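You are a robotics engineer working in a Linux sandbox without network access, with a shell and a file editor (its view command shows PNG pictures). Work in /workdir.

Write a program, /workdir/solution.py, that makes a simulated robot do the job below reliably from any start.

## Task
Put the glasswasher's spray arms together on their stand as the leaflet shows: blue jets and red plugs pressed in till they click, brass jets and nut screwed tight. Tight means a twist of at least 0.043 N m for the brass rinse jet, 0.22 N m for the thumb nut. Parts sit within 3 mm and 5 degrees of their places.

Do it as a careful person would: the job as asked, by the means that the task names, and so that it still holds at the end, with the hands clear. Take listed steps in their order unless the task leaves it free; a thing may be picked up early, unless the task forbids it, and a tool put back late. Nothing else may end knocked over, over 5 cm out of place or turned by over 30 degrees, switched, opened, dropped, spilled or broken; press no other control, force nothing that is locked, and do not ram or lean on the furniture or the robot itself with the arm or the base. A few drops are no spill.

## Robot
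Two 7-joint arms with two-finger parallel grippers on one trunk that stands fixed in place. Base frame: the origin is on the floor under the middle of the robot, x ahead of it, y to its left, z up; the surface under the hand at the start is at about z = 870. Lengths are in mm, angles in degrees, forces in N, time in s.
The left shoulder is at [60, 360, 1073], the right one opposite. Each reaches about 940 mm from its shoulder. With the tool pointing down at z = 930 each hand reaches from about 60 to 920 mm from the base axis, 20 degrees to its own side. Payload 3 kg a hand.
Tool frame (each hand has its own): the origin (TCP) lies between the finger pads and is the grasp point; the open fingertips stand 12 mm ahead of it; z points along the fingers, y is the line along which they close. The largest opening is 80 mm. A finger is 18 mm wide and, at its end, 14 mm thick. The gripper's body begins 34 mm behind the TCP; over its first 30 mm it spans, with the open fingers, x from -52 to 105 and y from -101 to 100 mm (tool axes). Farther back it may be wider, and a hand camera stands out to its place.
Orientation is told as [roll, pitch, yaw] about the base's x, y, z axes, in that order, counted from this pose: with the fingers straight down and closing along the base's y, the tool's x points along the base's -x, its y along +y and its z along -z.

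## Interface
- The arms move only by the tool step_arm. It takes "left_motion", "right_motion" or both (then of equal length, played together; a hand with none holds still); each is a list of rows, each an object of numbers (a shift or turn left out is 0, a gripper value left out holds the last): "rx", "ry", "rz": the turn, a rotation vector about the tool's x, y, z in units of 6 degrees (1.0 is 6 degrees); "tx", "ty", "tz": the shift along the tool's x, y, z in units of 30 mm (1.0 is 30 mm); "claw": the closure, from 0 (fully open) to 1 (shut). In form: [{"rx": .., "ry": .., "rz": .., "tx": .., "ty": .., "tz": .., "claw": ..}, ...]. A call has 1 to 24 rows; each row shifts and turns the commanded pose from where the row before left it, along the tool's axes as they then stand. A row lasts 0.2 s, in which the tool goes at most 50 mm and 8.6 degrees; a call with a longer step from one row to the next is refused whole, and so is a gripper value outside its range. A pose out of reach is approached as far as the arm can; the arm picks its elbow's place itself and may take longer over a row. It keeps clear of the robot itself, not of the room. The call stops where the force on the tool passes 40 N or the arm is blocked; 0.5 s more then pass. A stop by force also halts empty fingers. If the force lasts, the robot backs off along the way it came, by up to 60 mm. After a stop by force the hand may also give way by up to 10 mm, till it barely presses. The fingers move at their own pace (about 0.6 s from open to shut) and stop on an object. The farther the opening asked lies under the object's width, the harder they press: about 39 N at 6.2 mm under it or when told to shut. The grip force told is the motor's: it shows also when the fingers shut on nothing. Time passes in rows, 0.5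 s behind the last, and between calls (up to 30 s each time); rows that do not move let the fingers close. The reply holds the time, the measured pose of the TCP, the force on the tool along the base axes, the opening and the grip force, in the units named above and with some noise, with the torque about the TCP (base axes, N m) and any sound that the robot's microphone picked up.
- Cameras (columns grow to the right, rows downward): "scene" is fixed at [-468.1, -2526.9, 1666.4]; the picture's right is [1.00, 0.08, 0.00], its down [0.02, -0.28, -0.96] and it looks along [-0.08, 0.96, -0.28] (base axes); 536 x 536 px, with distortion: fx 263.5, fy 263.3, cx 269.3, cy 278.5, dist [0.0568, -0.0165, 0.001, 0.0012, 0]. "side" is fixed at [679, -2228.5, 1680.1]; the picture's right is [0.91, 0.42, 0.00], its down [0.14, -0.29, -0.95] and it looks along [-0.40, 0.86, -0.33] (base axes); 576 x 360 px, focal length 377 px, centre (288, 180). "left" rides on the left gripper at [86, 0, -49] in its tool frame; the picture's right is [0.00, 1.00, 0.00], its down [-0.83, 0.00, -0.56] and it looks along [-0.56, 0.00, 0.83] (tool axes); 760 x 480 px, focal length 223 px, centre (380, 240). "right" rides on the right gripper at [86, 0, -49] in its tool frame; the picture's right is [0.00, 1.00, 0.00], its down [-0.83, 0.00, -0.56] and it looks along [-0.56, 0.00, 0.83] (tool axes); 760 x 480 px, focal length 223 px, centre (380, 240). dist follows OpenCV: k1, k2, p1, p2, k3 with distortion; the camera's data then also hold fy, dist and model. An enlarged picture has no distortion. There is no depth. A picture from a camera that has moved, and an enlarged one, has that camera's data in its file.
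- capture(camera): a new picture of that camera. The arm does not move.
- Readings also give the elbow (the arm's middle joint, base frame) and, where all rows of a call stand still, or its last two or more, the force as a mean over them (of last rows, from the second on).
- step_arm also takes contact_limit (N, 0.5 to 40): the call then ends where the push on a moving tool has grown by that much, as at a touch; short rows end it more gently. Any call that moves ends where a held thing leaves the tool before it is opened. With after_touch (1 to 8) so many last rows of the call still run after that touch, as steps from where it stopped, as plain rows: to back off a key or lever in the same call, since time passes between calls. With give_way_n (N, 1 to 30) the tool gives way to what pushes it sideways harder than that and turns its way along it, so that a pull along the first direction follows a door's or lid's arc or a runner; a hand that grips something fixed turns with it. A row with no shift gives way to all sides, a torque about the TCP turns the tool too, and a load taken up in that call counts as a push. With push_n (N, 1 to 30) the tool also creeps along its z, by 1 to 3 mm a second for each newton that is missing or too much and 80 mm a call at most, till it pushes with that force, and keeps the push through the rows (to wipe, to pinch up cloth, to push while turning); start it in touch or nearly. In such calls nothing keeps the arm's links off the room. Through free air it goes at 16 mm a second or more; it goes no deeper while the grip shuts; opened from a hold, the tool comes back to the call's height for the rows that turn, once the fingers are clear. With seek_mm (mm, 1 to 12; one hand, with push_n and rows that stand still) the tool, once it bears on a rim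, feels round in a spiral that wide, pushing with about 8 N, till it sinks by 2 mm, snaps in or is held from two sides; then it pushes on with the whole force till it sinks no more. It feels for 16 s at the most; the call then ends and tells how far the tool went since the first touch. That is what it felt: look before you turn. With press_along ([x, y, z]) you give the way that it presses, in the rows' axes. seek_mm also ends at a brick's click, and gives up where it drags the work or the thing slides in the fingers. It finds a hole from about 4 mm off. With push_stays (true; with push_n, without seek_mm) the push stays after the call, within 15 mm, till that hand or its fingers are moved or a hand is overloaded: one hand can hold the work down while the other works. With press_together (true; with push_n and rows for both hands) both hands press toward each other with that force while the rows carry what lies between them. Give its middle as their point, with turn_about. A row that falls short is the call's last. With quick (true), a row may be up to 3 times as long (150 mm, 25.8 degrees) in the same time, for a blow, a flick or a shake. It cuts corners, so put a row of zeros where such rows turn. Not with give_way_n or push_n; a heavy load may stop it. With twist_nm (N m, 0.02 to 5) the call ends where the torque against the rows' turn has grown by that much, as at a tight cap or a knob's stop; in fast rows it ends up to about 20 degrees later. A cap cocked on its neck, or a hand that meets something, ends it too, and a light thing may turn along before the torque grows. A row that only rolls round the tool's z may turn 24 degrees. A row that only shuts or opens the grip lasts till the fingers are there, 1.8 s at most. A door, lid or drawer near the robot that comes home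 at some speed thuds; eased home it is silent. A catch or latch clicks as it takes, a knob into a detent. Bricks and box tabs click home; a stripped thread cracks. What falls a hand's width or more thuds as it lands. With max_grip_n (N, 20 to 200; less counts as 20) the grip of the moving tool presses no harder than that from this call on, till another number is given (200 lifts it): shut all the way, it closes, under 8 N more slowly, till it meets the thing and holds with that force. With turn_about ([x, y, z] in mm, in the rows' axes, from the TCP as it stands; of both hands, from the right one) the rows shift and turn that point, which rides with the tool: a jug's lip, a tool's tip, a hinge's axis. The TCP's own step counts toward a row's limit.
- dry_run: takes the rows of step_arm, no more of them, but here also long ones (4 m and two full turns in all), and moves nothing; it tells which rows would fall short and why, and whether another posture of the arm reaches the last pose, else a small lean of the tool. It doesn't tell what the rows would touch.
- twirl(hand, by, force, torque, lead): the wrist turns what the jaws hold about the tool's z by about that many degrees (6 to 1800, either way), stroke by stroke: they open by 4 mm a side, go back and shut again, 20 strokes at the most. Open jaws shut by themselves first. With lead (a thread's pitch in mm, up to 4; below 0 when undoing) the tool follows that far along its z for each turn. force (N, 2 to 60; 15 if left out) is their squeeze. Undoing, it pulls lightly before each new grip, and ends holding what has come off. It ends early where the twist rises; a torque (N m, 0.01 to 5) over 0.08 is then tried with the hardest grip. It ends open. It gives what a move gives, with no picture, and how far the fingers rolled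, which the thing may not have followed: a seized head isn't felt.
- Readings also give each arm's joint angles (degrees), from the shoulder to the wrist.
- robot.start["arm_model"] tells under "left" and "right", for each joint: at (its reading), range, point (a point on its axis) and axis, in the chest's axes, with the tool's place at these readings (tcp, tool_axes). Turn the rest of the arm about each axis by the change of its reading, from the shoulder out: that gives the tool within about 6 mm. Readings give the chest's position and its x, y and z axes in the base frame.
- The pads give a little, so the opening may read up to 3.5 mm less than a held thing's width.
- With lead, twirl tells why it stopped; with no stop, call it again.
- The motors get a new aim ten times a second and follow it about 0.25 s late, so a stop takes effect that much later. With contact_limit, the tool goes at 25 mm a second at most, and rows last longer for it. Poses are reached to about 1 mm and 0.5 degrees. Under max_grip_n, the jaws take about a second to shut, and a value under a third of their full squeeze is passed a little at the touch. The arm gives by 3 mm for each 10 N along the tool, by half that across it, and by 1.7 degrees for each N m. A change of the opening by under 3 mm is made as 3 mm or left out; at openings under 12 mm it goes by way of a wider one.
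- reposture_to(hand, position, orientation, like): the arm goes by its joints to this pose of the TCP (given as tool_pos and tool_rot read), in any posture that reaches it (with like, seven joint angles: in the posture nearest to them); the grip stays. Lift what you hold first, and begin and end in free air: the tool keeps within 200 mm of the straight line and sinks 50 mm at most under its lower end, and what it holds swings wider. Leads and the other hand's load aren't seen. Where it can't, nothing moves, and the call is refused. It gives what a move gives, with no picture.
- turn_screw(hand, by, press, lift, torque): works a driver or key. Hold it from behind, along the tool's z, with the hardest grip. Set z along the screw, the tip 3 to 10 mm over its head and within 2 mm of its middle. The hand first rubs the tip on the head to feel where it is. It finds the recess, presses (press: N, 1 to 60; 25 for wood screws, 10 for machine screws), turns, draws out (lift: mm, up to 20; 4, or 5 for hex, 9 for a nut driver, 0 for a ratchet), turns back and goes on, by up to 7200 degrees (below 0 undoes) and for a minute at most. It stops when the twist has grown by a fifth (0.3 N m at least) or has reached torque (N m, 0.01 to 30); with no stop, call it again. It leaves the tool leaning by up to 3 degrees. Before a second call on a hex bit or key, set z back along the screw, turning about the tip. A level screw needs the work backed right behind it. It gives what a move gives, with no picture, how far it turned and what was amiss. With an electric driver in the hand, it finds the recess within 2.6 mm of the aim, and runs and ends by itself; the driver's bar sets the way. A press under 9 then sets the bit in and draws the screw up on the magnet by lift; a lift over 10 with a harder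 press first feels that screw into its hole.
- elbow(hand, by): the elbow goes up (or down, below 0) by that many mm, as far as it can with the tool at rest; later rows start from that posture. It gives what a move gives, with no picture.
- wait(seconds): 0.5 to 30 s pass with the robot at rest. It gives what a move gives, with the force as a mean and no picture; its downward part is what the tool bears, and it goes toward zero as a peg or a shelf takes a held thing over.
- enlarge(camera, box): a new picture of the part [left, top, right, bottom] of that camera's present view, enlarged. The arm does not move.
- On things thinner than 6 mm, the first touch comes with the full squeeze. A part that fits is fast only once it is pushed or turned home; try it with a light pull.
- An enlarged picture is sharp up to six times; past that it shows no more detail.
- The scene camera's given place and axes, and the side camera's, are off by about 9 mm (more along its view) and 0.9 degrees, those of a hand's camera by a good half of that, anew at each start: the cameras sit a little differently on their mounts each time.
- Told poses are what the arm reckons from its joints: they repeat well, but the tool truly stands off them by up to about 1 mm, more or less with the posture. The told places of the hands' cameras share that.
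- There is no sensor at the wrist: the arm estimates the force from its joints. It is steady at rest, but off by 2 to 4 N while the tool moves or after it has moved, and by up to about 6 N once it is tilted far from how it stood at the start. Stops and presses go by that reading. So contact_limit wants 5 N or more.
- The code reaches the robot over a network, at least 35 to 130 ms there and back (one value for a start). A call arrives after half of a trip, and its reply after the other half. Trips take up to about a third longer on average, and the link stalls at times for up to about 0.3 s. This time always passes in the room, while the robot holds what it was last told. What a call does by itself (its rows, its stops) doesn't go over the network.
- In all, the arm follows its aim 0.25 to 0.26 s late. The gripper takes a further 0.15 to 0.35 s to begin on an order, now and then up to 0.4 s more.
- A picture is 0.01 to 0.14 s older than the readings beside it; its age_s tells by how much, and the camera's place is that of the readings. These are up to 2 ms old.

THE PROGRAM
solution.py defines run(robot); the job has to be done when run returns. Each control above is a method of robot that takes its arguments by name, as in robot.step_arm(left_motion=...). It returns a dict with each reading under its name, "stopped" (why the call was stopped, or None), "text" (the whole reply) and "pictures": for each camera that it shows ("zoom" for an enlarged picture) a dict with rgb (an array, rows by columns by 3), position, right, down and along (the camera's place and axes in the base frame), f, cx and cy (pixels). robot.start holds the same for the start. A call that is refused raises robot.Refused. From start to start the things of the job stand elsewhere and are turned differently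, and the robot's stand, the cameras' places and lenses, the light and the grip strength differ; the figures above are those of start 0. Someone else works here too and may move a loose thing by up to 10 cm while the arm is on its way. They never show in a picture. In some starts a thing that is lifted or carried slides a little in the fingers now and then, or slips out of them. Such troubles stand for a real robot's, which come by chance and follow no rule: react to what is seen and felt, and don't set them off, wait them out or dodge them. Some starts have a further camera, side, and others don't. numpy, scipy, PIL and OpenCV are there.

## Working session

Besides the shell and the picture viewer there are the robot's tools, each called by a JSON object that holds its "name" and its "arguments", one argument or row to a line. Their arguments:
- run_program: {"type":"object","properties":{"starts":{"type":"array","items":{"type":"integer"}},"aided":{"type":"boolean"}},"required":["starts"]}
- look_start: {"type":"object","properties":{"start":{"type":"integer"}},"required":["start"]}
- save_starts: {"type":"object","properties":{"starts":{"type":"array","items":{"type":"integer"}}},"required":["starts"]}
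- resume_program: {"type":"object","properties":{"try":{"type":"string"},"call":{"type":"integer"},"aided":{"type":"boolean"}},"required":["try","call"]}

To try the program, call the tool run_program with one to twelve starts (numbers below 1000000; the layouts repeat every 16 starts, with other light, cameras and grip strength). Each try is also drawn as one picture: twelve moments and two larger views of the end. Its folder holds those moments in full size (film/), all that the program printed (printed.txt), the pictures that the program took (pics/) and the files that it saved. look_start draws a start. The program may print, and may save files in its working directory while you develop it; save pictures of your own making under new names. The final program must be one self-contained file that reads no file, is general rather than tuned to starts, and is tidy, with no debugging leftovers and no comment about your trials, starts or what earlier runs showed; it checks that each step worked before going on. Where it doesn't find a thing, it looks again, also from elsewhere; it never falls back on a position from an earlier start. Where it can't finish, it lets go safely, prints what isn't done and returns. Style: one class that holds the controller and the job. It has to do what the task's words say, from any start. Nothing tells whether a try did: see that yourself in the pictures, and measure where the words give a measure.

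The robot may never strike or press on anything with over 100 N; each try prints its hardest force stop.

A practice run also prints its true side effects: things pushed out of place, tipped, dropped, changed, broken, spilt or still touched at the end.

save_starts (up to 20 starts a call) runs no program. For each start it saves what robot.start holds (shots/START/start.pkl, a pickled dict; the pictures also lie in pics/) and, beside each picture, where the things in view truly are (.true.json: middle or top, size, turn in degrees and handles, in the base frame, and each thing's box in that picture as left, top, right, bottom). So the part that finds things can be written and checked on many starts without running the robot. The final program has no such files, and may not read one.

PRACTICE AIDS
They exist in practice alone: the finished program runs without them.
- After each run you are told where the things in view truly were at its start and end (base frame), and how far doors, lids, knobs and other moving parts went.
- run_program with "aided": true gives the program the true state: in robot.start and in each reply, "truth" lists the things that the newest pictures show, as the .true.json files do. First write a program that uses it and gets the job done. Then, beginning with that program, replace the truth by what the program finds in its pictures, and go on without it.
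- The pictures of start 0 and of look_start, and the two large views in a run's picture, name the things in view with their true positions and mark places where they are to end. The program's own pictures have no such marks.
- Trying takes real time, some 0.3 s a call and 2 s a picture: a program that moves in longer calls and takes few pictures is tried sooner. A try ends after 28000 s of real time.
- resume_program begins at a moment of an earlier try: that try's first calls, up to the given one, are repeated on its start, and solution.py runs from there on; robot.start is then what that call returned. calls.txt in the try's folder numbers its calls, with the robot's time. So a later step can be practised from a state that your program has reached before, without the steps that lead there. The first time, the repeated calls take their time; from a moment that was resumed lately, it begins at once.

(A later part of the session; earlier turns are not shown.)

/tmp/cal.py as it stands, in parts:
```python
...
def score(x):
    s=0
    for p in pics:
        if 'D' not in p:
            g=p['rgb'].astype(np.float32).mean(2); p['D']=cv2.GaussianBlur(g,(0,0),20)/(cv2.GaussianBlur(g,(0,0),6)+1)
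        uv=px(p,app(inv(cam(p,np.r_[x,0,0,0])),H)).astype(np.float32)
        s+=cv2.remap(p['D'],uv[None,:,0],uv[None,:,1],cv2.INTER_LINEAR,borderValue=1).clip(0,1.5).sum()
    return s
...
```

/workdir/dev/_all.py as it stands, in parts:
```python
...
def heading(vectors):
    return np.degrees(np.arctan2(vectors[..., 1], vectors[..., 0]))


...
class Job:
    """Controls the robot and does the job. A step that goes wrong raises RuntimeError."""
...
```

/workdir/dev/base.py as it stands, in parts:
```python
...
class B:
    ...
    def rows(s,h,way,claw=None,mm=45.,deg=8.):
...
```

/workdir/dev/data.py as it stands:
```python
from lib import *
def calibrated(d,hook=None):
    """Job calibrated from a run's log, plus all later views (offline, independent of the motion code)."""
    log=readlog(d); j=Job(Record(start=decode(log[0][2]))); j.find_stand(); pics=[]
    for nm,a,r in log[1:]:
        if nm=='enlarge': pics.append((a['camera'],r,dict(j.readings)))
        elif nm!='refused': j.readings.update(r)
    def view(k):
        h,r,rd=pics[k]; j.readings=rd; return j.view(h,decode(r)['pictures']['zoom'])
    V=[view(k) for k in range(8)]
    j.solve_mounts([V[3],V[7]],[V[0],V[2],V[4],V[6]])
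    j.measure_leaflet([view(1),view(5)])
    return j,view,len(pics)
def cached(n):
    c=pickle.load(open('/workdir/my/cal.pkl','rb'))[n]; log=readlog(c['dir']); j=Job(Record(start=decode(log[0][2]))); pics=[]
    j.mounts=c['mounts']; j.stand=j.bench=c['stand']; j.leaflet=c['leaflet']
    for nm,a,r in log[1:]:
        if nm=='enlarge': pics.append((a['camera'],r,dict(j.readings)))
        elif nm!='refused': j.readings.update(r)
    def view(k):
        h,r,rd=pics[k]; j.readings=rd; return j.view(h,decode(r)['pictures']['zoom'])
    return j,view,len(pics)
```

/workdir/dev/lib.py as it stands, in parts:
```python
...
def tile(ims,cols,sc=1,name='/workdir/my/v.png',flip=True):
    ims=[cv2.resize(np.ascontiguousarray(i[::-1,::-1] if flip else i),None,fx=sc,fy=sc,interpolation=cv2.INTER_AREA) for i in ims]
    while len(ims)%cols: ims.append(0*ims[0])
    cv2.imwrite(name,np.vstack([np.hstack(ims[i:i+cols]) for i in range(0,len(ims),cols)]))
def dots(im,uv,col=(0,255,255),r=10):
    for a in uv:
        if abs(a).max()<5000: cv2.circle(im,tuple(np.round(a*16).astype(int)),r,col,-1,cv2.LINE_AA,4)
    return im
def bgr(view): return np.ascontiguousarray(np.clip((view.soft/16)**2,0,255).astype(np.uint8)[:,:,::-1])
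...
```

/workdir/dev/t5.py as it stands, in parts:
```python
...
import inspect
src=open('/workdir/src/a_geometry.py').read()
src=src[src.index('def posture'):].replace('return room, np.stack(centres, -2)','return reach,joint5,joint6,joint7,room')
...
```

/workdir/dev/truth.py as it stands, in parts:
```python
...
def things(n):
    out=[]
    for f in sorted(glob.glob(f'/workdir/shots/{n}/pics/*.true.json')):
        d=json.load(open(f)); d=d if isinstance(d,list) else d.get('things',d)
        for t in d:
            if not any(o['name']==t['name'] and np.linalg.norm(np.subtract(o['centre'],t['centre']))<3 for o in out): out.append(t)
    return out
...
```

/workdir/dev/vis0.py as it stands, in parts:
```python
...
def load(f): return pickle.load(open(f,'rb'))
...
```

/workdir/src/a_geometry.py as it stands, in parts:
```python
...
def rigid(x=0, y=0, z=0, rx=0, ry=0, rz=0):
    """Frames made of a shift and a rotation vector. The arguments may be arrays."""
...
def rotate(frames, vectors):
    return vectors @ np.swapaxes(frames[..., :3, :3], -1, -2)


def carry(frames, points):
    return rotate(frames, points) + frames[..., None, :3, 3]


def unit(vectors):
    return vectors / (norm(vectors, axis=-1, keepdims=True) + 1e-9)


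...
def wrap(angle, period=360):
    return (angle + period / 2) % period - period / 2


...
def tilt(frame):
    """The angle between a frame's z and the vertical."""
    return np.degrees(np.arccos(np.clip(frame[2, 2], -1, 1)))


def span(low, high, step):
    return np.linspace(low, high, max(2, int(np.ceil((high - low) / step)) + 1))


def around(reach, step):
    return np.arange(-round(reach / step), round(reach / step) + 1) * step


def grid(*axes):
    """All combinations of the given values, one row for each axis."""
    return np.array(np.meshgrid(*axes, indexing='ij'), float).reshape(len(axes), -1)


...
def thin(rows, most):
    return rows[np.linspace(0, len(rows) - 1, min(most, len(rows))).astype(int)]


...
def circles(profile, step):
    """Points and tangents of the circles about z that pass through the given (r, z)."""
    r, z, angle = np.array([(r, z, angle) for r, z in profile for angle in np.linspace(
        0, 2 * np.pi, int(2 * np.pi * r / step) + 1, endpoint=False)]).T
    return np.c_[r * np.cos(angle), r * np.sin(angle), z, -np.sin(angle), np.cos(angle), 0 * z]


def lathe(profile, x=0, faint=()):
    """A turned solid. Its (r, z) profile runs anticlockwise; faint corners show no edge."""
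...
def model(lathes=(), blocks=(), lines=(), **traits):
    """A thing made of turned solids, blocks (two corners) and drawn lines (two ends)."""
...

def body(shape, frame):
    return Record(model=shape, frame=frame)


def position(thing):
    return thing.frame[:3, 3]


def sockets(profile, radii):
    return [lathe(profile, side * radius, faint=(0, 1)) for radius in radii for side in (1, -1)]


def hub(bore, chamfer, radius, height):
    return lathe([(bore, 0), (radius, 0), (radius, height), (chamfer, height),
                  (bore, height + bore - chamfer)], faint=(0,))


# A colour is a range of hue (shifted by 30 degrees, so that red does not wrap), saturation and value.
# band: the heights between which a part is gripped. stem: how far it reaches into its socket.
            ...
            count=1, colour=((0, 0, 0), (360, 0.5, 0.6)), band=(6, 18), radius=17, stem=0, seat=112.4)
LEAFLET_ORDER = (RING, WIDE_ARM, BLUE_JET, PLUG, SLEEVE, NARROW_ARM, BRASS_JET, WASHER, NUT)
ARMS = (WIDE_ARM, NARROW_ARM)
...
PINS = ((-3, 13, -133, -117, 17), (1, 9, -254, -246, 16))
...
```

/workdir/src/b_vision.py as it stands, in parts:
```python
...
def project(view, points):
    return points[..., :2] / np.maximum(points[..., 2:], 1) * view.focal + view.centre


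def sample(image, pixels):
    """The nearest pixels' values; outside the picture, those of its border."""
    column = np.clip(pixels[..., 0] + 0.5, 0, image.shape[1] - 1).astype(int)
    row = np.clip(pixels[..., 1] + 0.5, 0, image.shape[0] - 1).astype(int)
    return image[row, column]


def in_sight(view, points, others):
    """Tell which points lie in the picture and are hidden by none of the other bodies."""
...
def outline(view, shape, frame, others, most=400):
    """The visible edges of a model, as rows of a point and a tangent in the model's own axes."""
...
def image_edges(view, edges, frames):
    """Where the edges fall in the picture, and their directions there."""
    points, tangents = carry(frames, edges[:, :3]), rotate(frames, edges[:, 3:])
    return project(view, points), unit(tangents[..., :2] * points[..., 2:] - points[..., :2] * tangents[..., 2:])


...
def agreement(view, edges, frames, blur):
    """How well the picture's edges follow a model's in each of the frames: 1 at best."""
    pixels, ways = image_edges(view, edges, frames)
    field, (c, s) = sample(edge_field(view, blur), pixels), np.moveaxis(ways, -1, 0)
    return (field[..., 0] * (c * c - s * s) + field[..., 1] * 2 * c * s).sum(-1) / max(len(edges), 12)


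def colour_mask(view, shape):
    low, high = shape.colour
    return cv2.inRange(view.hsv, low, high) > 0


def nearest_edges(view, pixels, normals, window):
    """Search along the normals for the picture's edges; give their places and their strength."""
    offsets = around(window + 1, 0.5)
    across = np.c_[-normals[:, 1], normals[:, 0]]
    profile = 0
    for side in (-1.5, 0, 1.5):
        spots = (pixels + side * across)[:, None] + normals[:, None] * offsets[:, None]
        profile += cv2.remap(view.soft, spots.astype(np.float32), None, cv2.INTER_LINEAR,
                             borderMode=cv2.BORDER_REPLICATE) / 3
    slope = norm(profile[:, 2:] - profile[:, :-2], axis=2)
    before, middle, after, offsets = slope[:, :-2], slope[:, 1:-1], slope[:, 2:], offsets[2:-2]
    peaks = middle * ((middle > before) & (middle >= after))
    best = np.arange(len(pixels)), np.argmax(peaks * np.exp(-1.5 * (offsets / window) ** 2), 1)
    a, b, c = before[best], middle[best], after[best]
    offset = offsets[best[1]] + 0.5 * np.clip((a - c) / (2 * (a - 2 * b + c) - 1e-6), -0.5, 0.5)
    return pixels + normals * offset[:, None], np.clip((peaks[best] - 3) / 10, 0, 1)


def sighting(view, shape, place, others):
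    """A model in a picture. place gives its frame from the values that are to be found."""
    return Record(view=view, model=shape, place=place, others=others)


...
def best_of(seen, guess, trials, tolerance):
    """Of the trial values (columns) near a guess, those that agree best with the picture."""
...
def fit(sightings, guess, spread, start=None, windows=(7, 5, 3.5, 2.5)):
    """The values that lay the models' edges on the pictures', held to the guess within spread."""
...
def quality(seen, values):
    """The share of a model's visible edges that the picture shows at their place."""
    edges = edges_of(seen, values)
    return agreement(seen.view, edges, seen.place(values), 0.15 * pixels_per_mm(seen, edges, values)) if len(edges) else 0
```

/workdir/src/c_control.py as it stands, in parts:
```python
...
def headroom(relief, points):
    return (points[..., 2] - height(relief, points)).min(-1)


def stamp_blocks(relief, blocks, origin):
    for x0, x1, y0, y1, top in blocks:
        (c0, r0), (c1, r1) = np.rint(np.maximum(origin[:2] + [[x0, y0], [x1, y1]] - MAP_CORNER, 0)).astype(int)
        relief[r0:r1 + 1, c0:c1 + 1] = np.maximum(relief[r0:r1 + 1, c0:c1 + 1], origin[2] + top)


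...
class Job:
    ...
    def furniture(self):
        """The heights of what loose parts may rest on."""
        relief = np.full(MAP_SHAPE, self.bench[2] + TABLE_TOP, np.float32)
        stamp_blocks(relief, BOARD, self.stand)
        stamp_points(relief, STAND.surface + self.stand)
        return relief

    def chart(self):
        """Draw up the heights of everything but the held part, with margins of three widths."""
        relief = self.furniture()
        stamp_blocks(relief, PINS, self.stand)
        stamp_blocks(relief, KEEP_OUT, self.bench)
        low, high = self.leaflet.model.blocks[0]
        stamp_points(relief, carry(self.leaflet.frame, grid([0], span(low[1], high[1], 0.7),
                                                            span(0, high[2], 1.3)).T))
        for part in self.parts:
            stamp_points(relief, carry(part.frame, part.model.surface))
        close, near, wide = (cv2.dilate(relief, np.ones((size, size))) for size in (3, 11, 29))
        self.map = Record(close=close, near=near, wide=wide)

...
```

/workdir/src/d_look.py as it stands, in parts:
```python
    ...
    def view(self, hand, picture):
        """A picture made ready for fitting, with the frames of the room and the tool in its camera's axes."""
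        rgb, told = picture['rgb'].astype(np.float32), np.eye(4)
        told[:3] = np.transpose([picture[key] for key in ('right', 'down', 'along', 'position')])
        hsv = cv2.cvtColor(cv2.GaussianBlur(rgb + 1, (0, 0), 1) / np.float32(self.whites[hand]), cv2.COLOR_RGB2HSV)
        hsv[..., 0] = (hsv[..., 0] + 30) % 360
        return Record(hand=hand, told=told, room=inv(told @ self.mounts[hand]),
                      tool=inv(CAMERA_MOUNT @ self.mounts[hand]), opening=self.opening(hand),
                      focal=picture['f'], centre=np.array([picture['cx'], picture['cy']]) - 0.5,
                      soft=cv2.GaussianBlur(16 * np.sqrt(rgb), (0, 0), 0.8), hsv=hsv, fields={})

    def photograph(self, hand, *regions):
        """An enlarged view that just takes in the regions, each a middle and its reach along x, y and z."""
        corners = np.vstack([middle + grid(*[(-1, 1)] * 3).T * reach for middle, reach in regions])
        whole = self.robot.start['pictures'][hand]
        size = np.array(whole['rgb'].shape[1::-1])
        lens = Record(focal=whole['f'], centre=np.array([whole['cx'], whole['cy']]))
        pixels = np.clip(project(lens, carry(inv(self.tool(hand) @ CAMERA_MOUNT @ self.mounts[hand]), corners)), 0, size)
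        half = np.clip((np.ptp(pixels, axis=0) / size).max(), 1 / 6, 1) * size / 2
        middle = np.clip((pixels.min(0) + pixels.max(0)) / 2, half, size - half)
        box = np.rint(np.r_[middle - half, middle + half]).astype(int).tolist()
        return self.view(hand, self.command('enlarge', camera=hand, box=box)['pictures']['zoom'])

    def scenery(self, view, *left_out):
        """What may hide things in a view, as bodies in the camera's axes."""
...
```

```bash
cd /workdir && python - <<'EOF'
import re
p='src/a_geometry.py'; s=open(p).read()
s=s.replace("""def sockets(profile, radii):""",'''def middle(part):
    """The middle of the band by which a part is gripped."""
    return position(part) + part.frame[:3, 2] * np.mean(part.model.band)


def leaning(tilts, headings):
    """Turns that lean z by each of the tilts toward each of the headings."""
    return [rigid(rz=toward) @ rigid(ry=by) for by in tilts for toward in (headings if by % 180 else [0])]


def sockets(profile, radii):''')
a=s.index("# A colour is a range"); b=s.index("LEAFLET_ORDER =")
s=s[:a]+'''# colour: a range of hue (shifted by 30 degrees, so that red does not wrap), saturation and value.
# vivid: the colour alone gives the part away. band: the heights between which it is gripped.
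# stem: how far it reaches into its socket. seat: the height of its origin over the board when in place.
ANY_STANCE = leaning((0, 90, 180), range(0, 360, 15)) + leaning((25, 65, 115, 155), range(0, 360, 40))
EITHER_END_UP = leaning((0, 90), range(0, 180, 15)) + leaning((22,), range(0, 360, 45))
FLAT = leaning((0, 15), range(0, 360, 90))
ANY_HEADING = rigid(rz=np.arange(0, 180, 1.5))
STAND = model([lathe([(0, 0), (65, 0), (65, 12.8), (61, 16.9), (0, 16.9)]),
               lathe([(0, 16.9), (22, 16.9), (20, 40), (0, 40)]),
               lathe([(0, 40), (8, 40), (8, 107.5), (6.6, 109.4), (3.9, 109.4), (3.9, 125), (2.8, 127.4),
                      (0, 127.4)], faint=(1, 4))],
              name='stand', colour=((242, 0.35, 0), (262, 0.75, 1.9)), top=127.4)
RING = model([hub(8.5, 9.5, 18, 8)],
             name='white ring', count=1, colour=((0, 0, 1.6), (360, 0.2, 9)), vivid=False, stances=FLAT,
             band=(0, 8), radius=18, stem=0, seat=40)
WIDE_ARM = model([hub(8.3, 9.9, 22.9, 22.2)]
                 + sockets([(4.3, 16), (8.5, 16), (8.5, 23.2), (5.3, 23.2), (4.3, 22.3)], (45.5, 75.5, 105.5))
                 + sockets([(6.7, 16), (11, 16), (11, 23.2), (7.6, 23.2), (6.7, 22.3)], (136,)),
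                 [((-151, -14, 0), (-20, 14, 16)), ((20, -14, 0), (151, 14, 16))],
                 name='wide arm', count=1, colour=((0, 0, 0), (360, 1, 9)), vivid=False, stances=ANY_HEADING,
                 band=(0, 22.2), radius=22.9, stem=0, seat=48)
BLUE_JET = model([lathe([(0, -6), (3.2, -6), (4.1, -4.9), (4.1, 0), (7.5, 0), (7.5, 10), (4, 13.5), (0, 13.5)])],
                 name='blue jet', count=6, colour=((236, 0.6, 0.6), (262, 1, 9)), vivid=True, stances=ANY_STANCE,
                 band=(0, 10), radius=7.5, stem=6, arm=WIDE_ARM, radii=(45.5, 75.5, 105.5), rim=23.2)
PLUG = model([lathe([(0, -6), (5.6, -6), (6.5, -4.9), (6.5, 0), (10.5, 0), (10.5, 8.8), (9, 10.4), (0, 10.4)])],
             name='red plug', count=2, colour=((20, 0.6, 0.5), (44, 1, 9)), vivid=True, stances=ANY_STANCE,
             band=(0, 8.8), radius=10.5, stem=6, arm=WIDE_ARM, radii=(136,), rim=23.2)
SLEEVE = model([hub(8.5, 9.5, 13.5, 22)],
               name='green sleeve', count=1, colour=((135, 0.38, 0.1), (195, 1, 9)), vivid=True,
               stances=EITHER_END_UP, band=(0, 22), radius=13.5, stem=0, seat=70.2)
NARROW_ARM = model([hub(8.5, 10, 17, 16)]
                   + sockets([(4.35, 12), (7.5, 12), (7.5, 18.7), (5, 18.7), (4.35, 18)], (62, 132)),
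                   [((-145, -8, 0), (-15, 8, 12)), ((15, -8, 0), (145, 8, 12))],
                   name='narrow arm', count=1, colour=((0, 0, 0), (360, 1, 9)), vivid=False, stances=ANY_HEADING,
                   band=(0, 16), radius=17, stem=0, seat=92.2)
BRASS_JET = model([lathe([(0, -5.5), (3, -5.5), (4, -4.3), (4, 0), (7.5, 0), (7.5, 10), (4, 13.5), (0, 13.5)])],
                  name='brass jet', count=4, colour=((52, 0.42, 0.15), (92, 1, 9)), vivid=True, stances=ANY_STANCE,
                  band=(0, 10), radius=7.5, stem=5.5, arm=NARROW_ARM, radii=(62, 132), rim=18.7)
WASHER = model([lathe([(4.5, 0), (14, 0), (14, 3), (4.5, 3)], faint=(0,))],
               name='washer', count=1, colour=((0, 0, 0.6), (360, 0.3, 9)), vivid=False, stances=FLAT,
               band=(0, 3), radius=14, stem=0, seat=109.4)
NUT = model([lathe([(4.35, 0), (10.5, 0), (10.5, 6), (17, 6), (17, 18), (4.35, 18)])],
            name='thumb nut', count=1, colour=((0, 0, 0), (360, 0.5, 0.7)), vivid=True, stances=ANY_STANCE,
            band=(6, 18), radius=17, stem=0, seat=112.4)
'''+s[b:]
open(p,'w').write(s)
p='src/c_control.py'; s=open(p).read()
s=s.replace("""        relief = self.furniture()
        stamp_blocks(relief, PINS""","""        relief = self.furniture()
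        ground = cv2.erode(relief, np.ones((3, 3)))
        stamp_blocks(relief, PINS""").replace("Record(close=close, near=near, wide=wide)","Record(ground=ground, close=close, near=near, wide=wide)")
open(p,'w').write(s)
p='src/d_look.py'; s=open(p).read()
s=s.replace("np.vstack([middle + grid(*[(-1, 1)] * 3).T * reach for middle, reach in regions])","np.vstack([centre + grid(*[(-1, 1)] * 3).T * reach for centre, reach in regions])").replace("each a middle and its reach","each a centre and its reach").replace("        middle = np.clip((pixels.min(0)","        centre = np.clip((pixels.min(0)").replace("np.r_[middle - half, middle + half]","np.r_[centre - half, centre + half]")
open(p,'w').write(s)
p='src/b_vision.py'; s=open(p).read()
s=s.replace("before, middle, after, offsets","before, here, after, offsets").replace("peaks = middle * ((middle > before) & (middle >= after))","peaks = here * ((here > before) & (here >= after))").replace("before[best], middle[best]","before[best], here[best]")
s+='''

# ---------------------------------------------------------------- finding parts
# From here on a part's frame is given in the axes of the room, or of the tool while it is held.

def refit(view, axes, part, others, spread, trials=None, tolerance=1.5):
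    """Shift and turn a part about its middle till it fits a view. Gives it anew, with a score."""
    pivot = rigid(*middle(part))
    seen = sighting(view, part.model, lambda v: axes @ pivot @ rigid(*v) @ inv(pivot) @ part.frame, others)
    values = np.zeros(6) if trials is None else best_of(seen, np.zeros(6), trials, tolerance)
    scale = view.focal / max((axes @ pivot)[2, 3], 20)
    values = fit([seen], np.zeros(6), spread, values, np.clip(scale * np.array([2, 1.2, 0.7, 0.4]), 2, 12))
    return Record(**{**vars(part), 'frame': inv(axes) @ seen.place(values), 'score': quality(seen, values)})


def colour_share(view, axes, part, others):
    """The share of a part that is in sight and has the colour of its kind."""
    points = carry(axes @ part.frame, thin(part.model.surface, 150))
    return np.mean(in_sight(view, points, others) & sample(colour_mask(view, part.kind), project(view, points)))


def locate(view, kind, point, others, reach=3):
    """The stance and place in which a part of this kind, with its middle near the point, fits a view best."""
    shifts = rigid(*grid(around(reach, 1.5), around(reach, 1.5), [0]))
    blur = view.focal / carry(view.room, point[None])[0, 2]
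    rough, edges = [], None
    for stance in kind.stances:
        frame = rigid(*point) @ stance @ rigid(z=-np.mean(kind.band))
        if kind in ARMS:
            edges = circles([(kind.radius, kind.band[1])], 5) if edges is None else edges
        edges = outline(view, kind, view.room @ frame, [], 70)
        scores = agreement(view, edges, view.room @ shifts @ frame, blur) * min(len(edges), 70)
        rough.append((scores.max(), shifts[scores.argmax()] @ frame))
    found = []
    for _, frame in sorted(rough, key=lambda trial: -trial[0])[:5]:
        spread = (3, 3, 2, 1, 1, 3) if kind in ARMS else (3, 3, 2, 15, 15, 15)
        part = refit(view, view.room, Record(kind=kind, model=kind, frame=frame, fitted=False), others, spread)
        part.score *= colour_share(view, view.room, part, others) ** 0.5
        found.append(part)
    return max(found, key=lambda part: part.score)
'''
open(p,'w').write(s)
EOF
cat > src/e_survey.py <<'EOF'

    # ------------------------------------------------------------ finding the loose parts

    def likely_places(self, view, kind, others):
        """Points over the bench at which a view may show a part of this kind, the likeliest first."""
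        pixels = grid(np.arange(0, view.hsv.shape[1], 4), np.arange(0, view.hsv.shape[0], 4)).T
        camera = inv(view.room)
        rays = rotate(camera, np.c_[(pixels - view.centre) / view.focal, np.ones(len(pixels))])
        depths = (self.bench[2] + max(np.mean(kind.band), 8) - camera[2, 3]) / np.minimum(rays[:, 2], -0.1)
        points = camera[:3, 3] + rays * depths[:, None]
        inside = (abs(points - self.bench - [-40, -20, 0]) < [310, 460, 20]).all(1)
        if not inside.any():
            return []
        pixels, points, scale = pixels[inside], points[inside], view.focal / np.median(depths[inside])
        mask = colour_mask(view, kind).astype(np.float32)
        if kind.vivid:
            inner, outer = (cv2.GaussianBlur(mask, (0, 0), size * kind.radius * scale) for size in (0.5, 1.2))
            scores = 2 * sample(inner - outer, pixels)
        else:
            solid = kind.lathes[0]
            rims = thin(solid.rims[solid.rims[:, 2] == solid.top], 40) - [0, 0, np.mean(kind.band), 0, 0, 0]
            scores = agreement(view, rims, view.room @ rigid(*points.T), 1.5 * scale)
        places = []
        for _ in range(kind.count + 4):
            point = points[scores.argmax()]
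            if scores.max() > 0.3 and in_sight(view, carry(view.room, point[None]), others)[0]:
                places.append(point)
            scores[norm(points - point, axis=1) < 1.4 * kind.radius] = 0
        return places

    def settle(self, view, part):
        """Square a part's stance where it is nearly so, and slide it along the line of sight till it rests."""
        axis, centre, square = part.frame[:3, 2], middle(part), round(tilt(part.frame) / 90) * 90
        if abs(tilt(part.frame) - square) < 8:
            turn = np.cross([0, 0, 1], unit(axis * [1, 1, 0])) * (square - tilt(part.frame))
            part.frame = rigid(*centre, *turn) @ rigid(*-centre) @ part.frame
        ray = unit(centre - inv(view.room)[:3, 3])
        shifts = span(-40, 25, 0.25)[:, None] * ray
        surface = carry(part.frame, thin(part.model.surface[part.model.surface[:, 2] >= 0], 1500))
        gaps = headroom(self.map.ground, surface + shifts[:, None])
        part.frame = rigid(*shifts[np.flatnonzero(np.r_[True, gaps[1:] >= 0])[-1]]) @ part.frame
        return part

    def spot_parts(self, view):
        """All that looks like a loose part in a view."""
        others = self.scenery(view, *self.loose()) + [body(self.leaflet.model, view.room @ self.leaflet.frame)]
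        return [self.settle(view, locate(view, kind, point, others)) for kind in LEAFLET_ORDER
                if self.count_fitted(kind) < kind.count for point in self.likely_places(view, kind, others)]

    def loose(self, kind=None):
        return [part for part in self.parts if not part.fitted and (kind is None or part.kind is kind)]

    def count_fitted(self, kind):
        return sum(part.fitted and part.kind is kind for part in self.parts)

    def keep_best(self, found):
        """Of the finds, keep the best ones that there are parts for and that do not overlap."""
        def clash(a, b):
            return any(norm(middle(b) + b.frame[:3, 0] * solid.at[0] - middle(a)) < 0.7 * (a.kind.radius + solid.radius)
                       for solid in b.model.lathes)

        self.parts = [part for part in self.parts if part.fitted]
        for part in sorted(found, key=lambda part: -part.score - 0.15 * (part.kind in ARMS)):
            if (part.score > 0.25 and sum(other.kind is part.kind for other in self.parts) < part.kind.count
                    and not any(clash(part, other) or clash(other, part) for other in self.parts)):
                self.parts.append(part)
        self.chart()
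EOF
cat > dev/t12.py <<'EOF'
from data import *
from truth import things
import sys
ims=[]
def crop(v,p,txt):
    c=project(v,carry(v.room,middle(p)[None]))[0]; sc=v.focal/carry(v.room,middle(p)[None])[0,2]; R=max(p.kind.radius*1.9,17)*sc; k=52/R
    M=np.array([[-k,0,52+k*c[0]],[0,-k,52+k*c[1]]]); im=cv2.warpAffine(bgr(v),M,(104,104),flags=cv2.INTER_CUBIC)
    im=np.clip(im*1.5,0,255).astype(np.uint8)
    e=outline(v,p.model,v.room@p.frame,[],90); uv=image_edges(v,e,v.room@p.frame)[0]
    dots(im,uv@M[:,:2].T+M[:,2],r=5); cv2.putText(im,txt,(1,10),0,.36,(255,255,255),1); return im
for n in map(int,sys.argv[1:]):
    j,view,N=cached(n); j.chart(); T=things(n); found=[]; t0=time.time(); V={}
    for k in (8,9,10,11,16,17,18,19):
        v=V[k]=view(k); f=j.spot_parts(v); v.fields.clear()
        for p in f: p.k=k
        found+=f
    j.keep_best(found); t=time.time()-t0
    rest=sorted([p for p in found if not any(norm(middle(p)-middle(q))<10 for q in j.parts)],key=lambda p:-p.score)
    P=sorted(j.parts,key=lambda p:[k.name for k in LEAFLET_ORDER].index(p.kind.name)); errs=[]
    for p in P:
        c=carry(p.frame,np.array([[0,0,(p.model.surface[:,2].min()+p.model.surface[:,2].max())/2]]))[0]
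        t_=min(T,key=lambda t:norm(t['centre']-c)); d=norm(t_['centre']-c)
        errs.append(f"{d:.0f}/{tilt(p.frame)-t_['tilt']:.0f}" if d<20 else '-')
        ims.append(crop(V[p.k],p,f'{p.score:.2f} t{tilt(p.frame):.0f} '+errs[-1]))
    ims+=[0*ims[0]]*(18-len(P))
    print(n,f'{t:.0f}s',len(found),len(P),' '.join(errs),'| min',round(min(p.score for p in P),2),'rest',[(p.kind.name,round(p.score,2),(middle(p)-j.stand).round()[:2].tolist()) for p in rest[:3]])
tile(ims,18,1,flip=False)
EOF
cd dev && python t12.py 0 1 2 3
```

```text
0 33s 164 18 1/0 1/0 2/-82 4/-90 1/-0 4/-90 2/-79 5/-79 3/15 1/0 1/0 1/0 1/-0 2/-0 - 1/-63 3/14 - | min 0.39 rest [('washer', np.float64(0.45), [171.0, 88.0]), ('washer', np.float64(0.44), [63.0, 158.0]), ('washer', np.float64(0.39), [61.0, -165.0])]
1 31s 176 18 1/0 1/0 1/0 3/-69 4/-77 1/-0 3/-73 4/-82 1/0 1/0 4/15 1/0 - 1/-69 4/-90 3/-90 3/14 - | min 0.41 rest [('washer', np.float64(0.46), [147.0, 59.0]), ('washer', np.float64(0.4), [61.0, 164.0]), ('washer', np.float64(0.4), [142.0, 34.0])]
2 25s 185 18 1/0 1/0 1/-0 0/-68 2/-69 4/-73 4/-90 1/-68 1/0 1/0 4/13 1/0 1/0 1/-67 - 2/-30 3/14 - | min 0.38 rest [('washer', np.float64(0.5), [146.0, 57.0]), ('thumb nut', np.float64(0.47), [79.0, 199.0]), ('washer', np.float64(0.46), [61.0, 244.0])]
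3 22s 164 18 1/0 1/0 1/0 1/-0 4/-81 5/-90 1/0 5/-90 0/0 0/0 1/0 1/0 1/0 1/-0 0/-0 - 3/13 - | min 0.35 rest [('washer', np.float64(0.43), [134.0, 10.0]), ('washer', np.float64(0.39), [136.0, -13.0]), ('washer', np.float64(0.38), [137.0, 274.0])]
```

View /workdir/my/v.png

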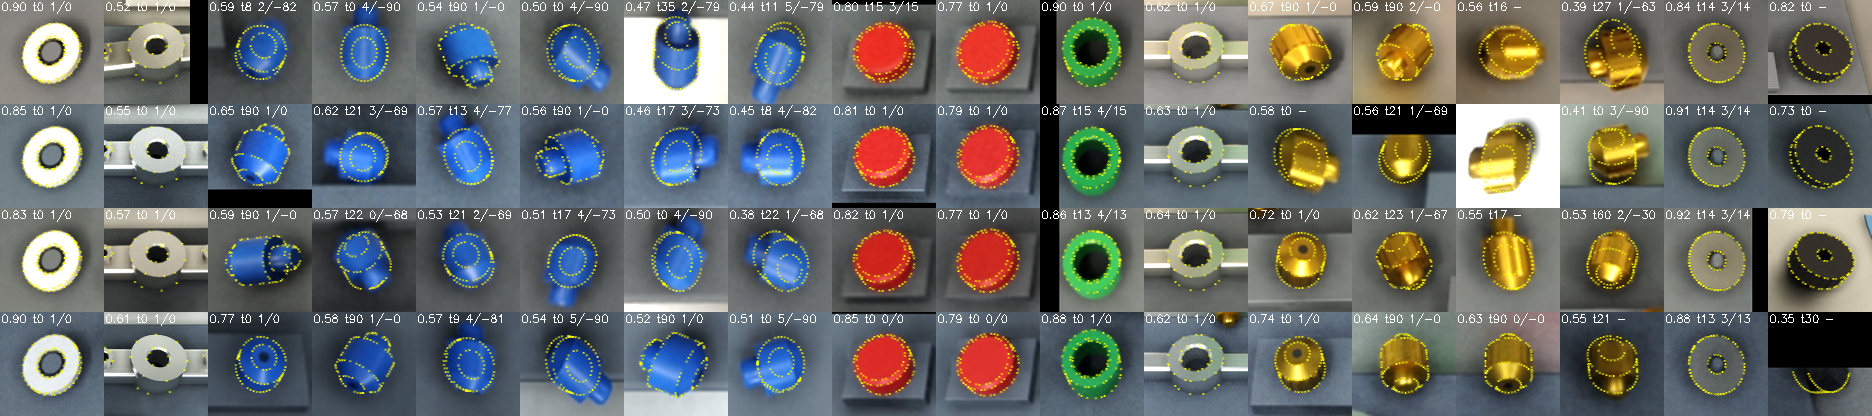

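```bash
cd /workdir && python - <<'EOF'
p='src/b_vision.py'; s=open(p).read()
a=s.index("def colour_share"); 
s=s[:a]+'''def coverage(view, kind, frame, shifts):
    """How well a part's silhouette, under each shift, covers the patch of its colour: 1 at best."""
    points, mask = carry(view.room @ frame, kind.surface), colour_mask(view, kind)
    centre = points.mean(0)
    cell = view.focal / centre[2]
    cells = np.unique(np.rint(project(view, points) / cell) @ [1, 1j]).view(float).reshape(-1, 2) * cell
    moves = project(view, centre + rotate(view.room, shifts)) - project(view, centre)
    return (2.0 * sample(mask, cells + moves[:, None]) - 1).sum(1)


def locate(view, kind, point, others, reach=3):
    """The stance and place in which a part of this kind, with its middle near the point, fits a view best."""
    shifts = grid(around(reach, 1.5), around(reach, 1.5), [0]).T
    frames = rigid(*point) @ np.array(kind.stances) @ rigid(z=-np.mean(kind.band))
    scale = view.focal / carry(view.room, point[None])[0, 2]
    if kind.vivid:
        rough = np.array([coverage(view, kind, frame, shifts) for frame in frames])
        disc = grid(*[around(2 * kind.radius, 1)] * 2).T
        disc = project(view, carry(view.room, point[None])) + scale * disc[norm(disc, axis=1) < 2 * kind.radius]
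        patch = max(sample(colour_mask(view, kind), disc).sum(), 3 * kind.radius ** 2)
    else:
        rough = agreement(view, crown(kind, 70), view.room @ rigid(*shifts.T) @ frames[:, None], scale)
    found = []
    for index in np.argsort(-rough.max(1))[:8 if kind.vivid else 2]:
        part = Record(kind=kind, model=kind, frame=rigid(*shifts[rough[index].argmax()]) @ frames[index], fitted=False)
        askew = abs(wrap(tilt(part.frame), 90)) > 1
        part = refit(view, view.room, part, others, (3, 3, 2) + ((15, 15, 15) if askew else (0.05, 0.05, 15)))
        if kind.vivid:
            part.score = np.sqrt(max(part.score, 0)) * coverage(view, kind, part.frame, np.zeros((1, 3)))[0] / patch
        else:
            rims = carry(view.room @ part.frame, crown(kind, 70)[:, :3] * [0.9, 0.9, 1])
            part.score *= np.mean(in_sight(view, rims, others) & sample(colour_mask(view, kind), project(view, rims))) ** 0.3
        part.score *= 0.9 if askew else 1
        found.append(part)
    return max(found, key=lambda part: part.score)
'''
s=s.replace('''    low, high = shape.colour
    return cv2.inRange(view.hsv, low, high) > 0''','''    if shape.colour not in view.masks:
        view.masks[shape.colour] = np.pad(cv2.inRange(view.hsv, *shape.colour)[1:-1, 1:-1] > 0, 1)
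    return view.masks[shape.colour]''')
open(p,'w').write(s)
p='src/d_look.py'; s=open(p).read()
s=s.replace("fields={})","fields={}, masks={})")
open(p,'w').write(s)
p='src/a_geometry.py'; s=open(p).read()
s=s.replace("def body(shape, frame):",'''def crown(shape, most, solids=slice(None)):
    """The edges round the tops of a model's solids, which show from anywhere above."""
    return thin(np.vstack([s.rims[s.rims[:, 2] == s.top] + np.r_[s.at, 0, 0, 0] for s in shape.lathes[solids]]), most)


def body(shape, frame):''')
open(p,'w').write(s)
p='src/e_survey.py'; s=open(p).read()
a=s.index("        axis, centre, square"); b=s.index("        shifts = span(-40")
s=s[:a]+"        ray = unit(middle(part) - inv(view.room)[:3, 3])\n"+s[b:]
s=s.replace('"""Square a part\'s stance where it is nearly so, and slide it along the line of sight till it rests."""','"""Slide a part along the line of sight till it rests on the furniture."""')
s=s.replace("""            solid = kind.lathes[0]
            rims = thin(solid.rims[solid.rims[:, 2] == solid.top], 40) - [0, 0, np.mean(kind.band), 0, 0, 0]
            scores = agreement(view, rims, view.room @ rigid(*points.T), 1.5 * scale)""","""            frames = view.room @ rigid(*(points - [0, 0, np.mean(kind.band)]).T)
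            scores = agreement(view, crown(kind, 40, slice(1)), frames, 1.5 * scale) - 0.15""")
open(p,'w').write(s)
EOF
cd dev && sed -i 's/(p.kind.name,round(p.score,2)/(p.kind.name,float(round(p.score,2))/' t12.py && python t12.py 0 1 2 3
```

```text
0 11s 95 18 1/0 1/0 1/0 3/-90 1/-69 2/0 4/-90 5/-114 5/23 3/16 1/0 1/0 1/-0 - 1/0 1/-69 1/0 - | min 0.36 rest [('narrow arm', 0.36, [1.0, -191.0]), ('narrow arm', 0.26, [-6.0, -138.0]), ('thumb nut', 0.21, [261.0, -200.0])]
1 11s 89 18 0/0 1/0 1/-0 1/0 1/-0 1/-0 1/-0 2/-29 1/0 3/15 1/0 1/0 1/-69 - 3/-90 2/-72 1/0 - | min 0.33 rest [('narrow arm', 0.41, [1.0, -189.0]), ('washer', 0.4, [144.0, 57.0]), ('narrow arm', 0.32, [2.0, -191.0])]
2 11s 95 18 1/0 1/0 1/-0 1/-0 1/-0 1/-0 3/-64 1/-0 1/0 4/17 4/13 1/0 1/0 4/-90 1/0 - 1/0 - | min 0.36 rest [('washer', 0.47, [146.0, 57.0]), ('washer', 0.31, [62.0, 244.0]), ('narrow arm', 0.3, [-12.0, -187.0])]
3 11s 85 18 1/0 1/0 1/0 1/-0 1/0 1/-0 1/-0 1/0 3/13 4/23 1/0 1/0 1/0 0/0 1/-0 - 1/0 - | min 0.49 rest [('washer', 0.38, [134.0, 10.0]), ('washer', 0.29, [145.0, -183.0]), ('brass jet', 0.29, [187.0, -249.0])]
```

View /workdir/my/v.png

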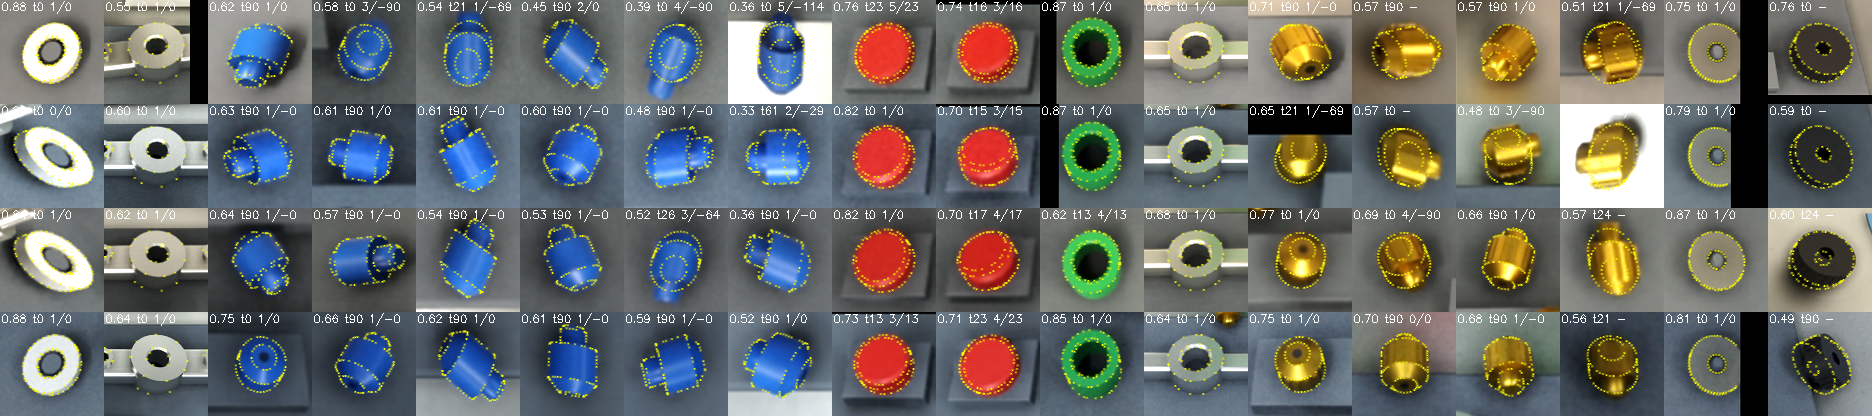

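```bash
cd /workdir/dev && python - <<'EOF'
s=open('t12.py').read()
s=s.replace("dots(im,uv@M[:,:2].T+M[:,2],r=5);","""m=cv2.warpAffine(colour_mask(v,p.kind).astype(np.uint8)*255,M,(104,104)); m=cv2.cvtColor(m,cv2.COLOR_GRAY2BGR)//2
    dots(m,uv@M[:,:2].T+M[:,2],r=5); raw=im.copy()
    dots(im,uv@M[:,:2].T+M[:,2],r=5); im=np.vstack([raw,m]) if MASK else im;""").replace("ims=[]\n","ims=[]; MASK='m' in sys.argv\nif MASK: sys.argv.remove('m')\n",1)
open('t12.py','w').write(s)
EOF
python t12.py m 0 1 2 >/dev/null
```

```text
(no output)
```

View /workdir/my/v.png

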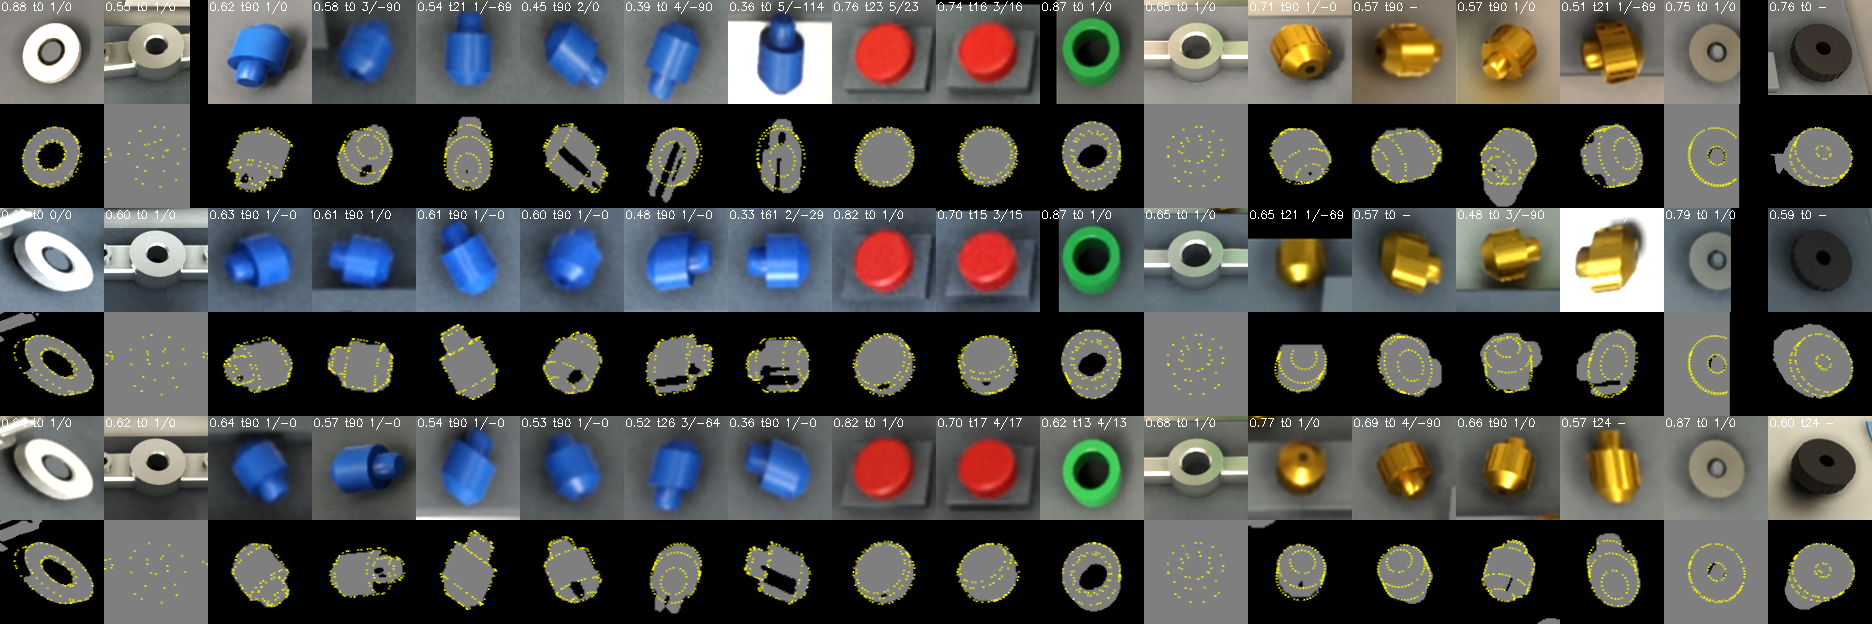

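```bash
cd /workdir/dev && cat > t13.py <<'EOF'
from data import *
from truth import things
# crops of views round each true coloured part
KIND={'push':BLUE_JET,'bras':BRASS_JET,'flus':PLUG,'spac':SLEEVE}
out=[]
for n in range(16):
    j,view,N=cached(n); j.chart(); T=things(n)
    for k in range(8,24):
        v=view(k); others=j.scenery(v)
        for i,t in enumerate(T):
            kind=KIND.get(t['name'][:4])
            if not kind: continue
            P=carry(v.room,np.array(t['centre'])+grid(*[(-11,0,11)]*3).T)
            if not in_sight(v,P,others).all(): continue
            c=project(v,P).mean(0); R=int(45*v.focal/P[:,2].mean()); x0,y0=np.maximum(c-R,0).astype(int)
            w=Record(**vars(v)); w.soft=v.soft[y0:y0+2*R,x0:x0+2*R].astype(np.float16); w.hsv=v.hsv[y0:y0+2*R,x0:x0+2*R].astype(np.float16); w.centre=v.centre-[x0,y0]; w.fields={}; w.masks={}
            out.append((n,k,i,t,kind.name,w,j.stand))
pickle.dump(out,open('/workdir/my/crops.pkl','wb')); print(len(out))
EOF
python t13.py; ls -la ../my/crops.pkl
```

```text
469
-rw-r--r-- 1 agent agent 191232411 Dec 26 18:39 ../my/crops.pkl
```

```bash
cd /workdir && python - <<'EOF'
p='src/b_vision.py'; s=open(p).read()
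a=s.index("def coverage"); 
s=s[:a]+'''def coverage(view, kind, frame, shifts):
    """The area, in mm2, that a part's silhouette has on its colour, less that off it, under each shift."""
    points = carry(view.room @ frame, kind.surface)
    centre = points.mean(0)
    cell = 0.8 * view.focal / centre[2]
    cells = np.unique(np.rint(project(view, points) / cell) @ [1, 1j]).view(float).reshape(-1, 2) * cell
    moves = project(view, centre + rotate(view.room, shifts)) - project(view, centre)
    return 0.64 * (2.0 * sample(colour_mask(view, kind), cells + moves[:, None]) - 0.9).sum(1)


def evidence(view, kind, frame, others):
    """The length, in mm, of the picture's edges that a part accounts for."""
    edges, scale = outline(view, kind, view.room @ frame, others), view.focal / (view.room @ frame)[2, 3]
    pixels = image_edges(view, edges, view.room @ frame)[0]
    edges = edges[np.unique(np.rint(pixels / (1.5 * scale)) @ [1, 1j], return_index=True)[1]]
    return 1.2 * len(edges) * agreement(view, edges, view.room @ frame, 0.15 * scale)
'''
s=s.replace("np.pad(cv2.inRange(view.hsv, *shape.colour)[1:-1, 1:-1] > 0, 1)","np.pad(cv2.inRange(view.hsv, *shape.colour)[1:-1, 1:-1] > 0, 1)")
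open(p,'w').write(s)
EOF
cat > dev/t14.py <<'EOF'
from data import *
C=pickle.load(open('/workdir/my/crops.pkl','rb')); K={k.name:k for k in LEAFLET_ORDER}; res=[]
part_=int(sys.argv[1])
j=Job.__new__(Job)
for n,k,i,t,name,v,S in C[part_::2]:
    kind=K[name]; v.soft=v.soft.astype(np.float32); v.hsv=v.hsv.astype(np.float32); j.bench=S
    m=cv2.inRange(v.hsv,*kind.colour)
    if kind is BLUE_JET: m|=cv2.inRange(np.dstack([v.hsv[...,0],v.hsv[...,1]*v.hsv[...,2],v.hsv[...,2]]),(236,1.05,0),(262,9,9))
    v.masks[kind.colour]=np.pad(m[1:-1,1:-1]>0,1)
    pl=j.likely_places(v,kind,[])
    if not pl: print('none',n,k,name); continue
    point=min(pl,key=lambda p:norm(p[:2]-t['centre'][:2]))
    shifts=grid(around(3,1.5),around(3,1.5),[0]).T
    frames=rigid(*point)@np.array(kind.stances)@rigid(z=-np.mean(kind.band))
    rough=np.array([coverage(v,kind,f,shifts) for f in frames]); rows=[]
    order=np.argsort(-rough.max(1))
    for rank,index in enumerate(order):
        if rank>=14 and index!=0: continue
        part=Record(kind=kind,model=kind,frame=rigid(*shifts[rough[index].argmax()])@frames[index],fitted=False)
        askew=abs(wrap(tilt(part.frame),90))>1
        part=refit(v,v.room,part,[],(3,3,2)+((15,15,15) if askew else (.05,.05,15)))
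        rows.append([rank,askew,tilt(part.frame),heading(part.frame[:3,2]),part.score,evidence(v,kind,part.frame,[]),coverage(v,kind,part.frame,np.zeros((1,3)))[0],rough[index].max()])
    res.append((n,k,i,t,name,np.array(rows,float))); v.fields.clear(); v.soft=v.hsv=None
pickle.dump(res,open(f'/workdir/my/res{part_}.pkl','wb'))
EOF
cat > dev/t15.py <<'EOF'
import pickle,numpy as np,collections
res=sum([pickle.load(open(f'/workdir/my/res{i}.pkl','rb')) for i in (0,1)],[])
def ev(f,top=14,show=False):
    bad=collections.Counter(); H={}
    for n,k,i,t,name,R in res:
        R=R[(R[:,0]<top)|(R[:,2]<1)]; r=R[f(R).argmax()]
        if abs(r[2]-t['tilt'])>10:
            bad[name]+=1
            if show: print(n,k,name,t['tilt'],r.round(2))
        elif t['tilt']==90: H.setdefault((n,i),[]).append(r[3])
    d=np.concatenate([abs((np.array(h)[:,None]-h+180)%360-180).ravel() for h in H.values()])
    return dict(bad),'flips',int((d>25).sum()//2),'p90',np.percentile(d[d>0],90).round(1)
if __name__=='__main__':
    print(collections.Counter(r[4] for r in res))
    for pen in (.9,.8):
      for a,b,c in [(1,0,0),(0,1,0),(0,0,1),(.5,0,1),(0,1,1),(0,.5,1),(0,1,2),(0,2,1),(.3,.7,1),(.5,.5,2)]:
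        print(pen,(a,b,c),ev(lambda R:np.maximum(R[:,4],0)**a*np.maximum(R[:,5],0)**b*np.maximum(R[:,6],0)**c*np.where(R[:,1]>0,pen**(a+b+c),1)))
EOF
cd dev; export OMP_NUM_THREADS=1; (python t14.py 0 & python t14.py 1; wait); python t15.py
```

```text
Counter({'blue jet': 229, 'brass jet': 107, 'red plug': 93, 'green sleeve': 40})
0.9 (1, 0, 0) ({'green sleeve': 16, 'brass jet': 48, 'blue jet': 60}, 'flips', 7, 'p90', np.float64(3.7))
0.9 (0, 1, 0) ({'green sleeve': 16, 'brass jet': 36, 'blue jet': 28}, 'flips', 9, 'p90', np.float64(3.6))
0.9 (0, 0, 1) ({'green sleeve': 21, 'red plug': 34, 'brass jet': 33, 'blue jet': 39}, 'flips', 14, 'p90', np.float64(22.0))
0.9 (0.5, 0, 1) ({'green sleeve': 17, 'brass jet': 31, 'blue jet': 21}, 'flips', 12, 'p90', np.float64(3.1))
0.9 (0, 1, 1) ({'green sleeve': 15, 'brass jet': 31, 'blue jet': 20}, 'flips', 9, 'p90', np.float64(3.4))
0.9 (0, 0.5, 1) ({'green sleeve': 16, 'brass jet': 31, 'blue jet': 20}, 'flips', 7, 'p90', np.float64(3.3))
0.9 (0, 1, 2) ({'green sleeve': 16, 'brass jet': 31, 'blue jet': 20}, 'flips', 7, 'p90', np.float64(3.3))
0.9 (0, 2, 1) ({'green sleeve': 16, 'brass jet': 32, 'blue jet': 22}, 'flips', 9, 'p90', np.float64(3.5))
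0.9 (0.3, 0.7, 1) ({'green sleeve': 15, 'brass jet': 29, 'blue jet': 20}, 'flips', 7, 'p90', np.float64(3.1))
0.9 (0.5, 0.5, 2) ({'green sleeve': 16, 'brass jet': 27, 'blue jet': 19}, 'flips', 8, 'p90', np.float64(3.0))
0.8 (1, 0, 0) ({'green sleeve': 14, 'brass jet': 43, 'blue jet': 45}, 'flips', 9, 'p90', np.float64(3.6))
0.8 (0, 1, 0) ({'green sleeve': 14, 'brass jet': 28, 'blue jet': 25}, 'flips', 10, 'p90', np.float64(3.7))
0.8 (0, 0, 1) ({'green sleeve': 21, 'red plug': 34, 'brass jet': 29, 'blue jet': 36}, 'flips', 14, 'p90', np.float64(21.9))
0.8 (0.5, 0, 1) ({'green sleeve': 18, 'brass jet': 26, 'blue jet': 18}, 'flips', 14, 'p90', np.float64(3.6))
0.8 (0, 1, 1) ({'green sleeve': 14, 'brass jet': 26, 'blue jet': 19}, 'flips', 12, 'p90', np.float64(3.7))
0.8 (0, 0.5, 1) ({'green sleeve': 16, 'brass jet': 22, 'blue jet': 19}, 'flips', 12, 'p90', np.float64(3.6))
0.8 (0, 1, 2) ({'green sleeve': 16, 'brass jet': 22, 'blue jet': 19}, 'flips', 12, 'p90', np.float64(3.6))
0.8 (0, 2, 1) ({'green sleeve': 14, 'brass jet': 27, 'blue jet': 20}, 'flips', 11, 'p90', np.float64(3.7))
0.8 (0.3, 0.7, 1) ({'green sleeve': 14, 'brass jet': 25, 'blue jet': 19}, 'flips', 10, 'p90', np.float64(3.5))
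0.8 (0.5, 0.5, 2) ({'green sleeve': 18, 'brass jet': 21, 'blue jet': 18}, 'flips', 9, 'p90', np.float64(3.1))
```

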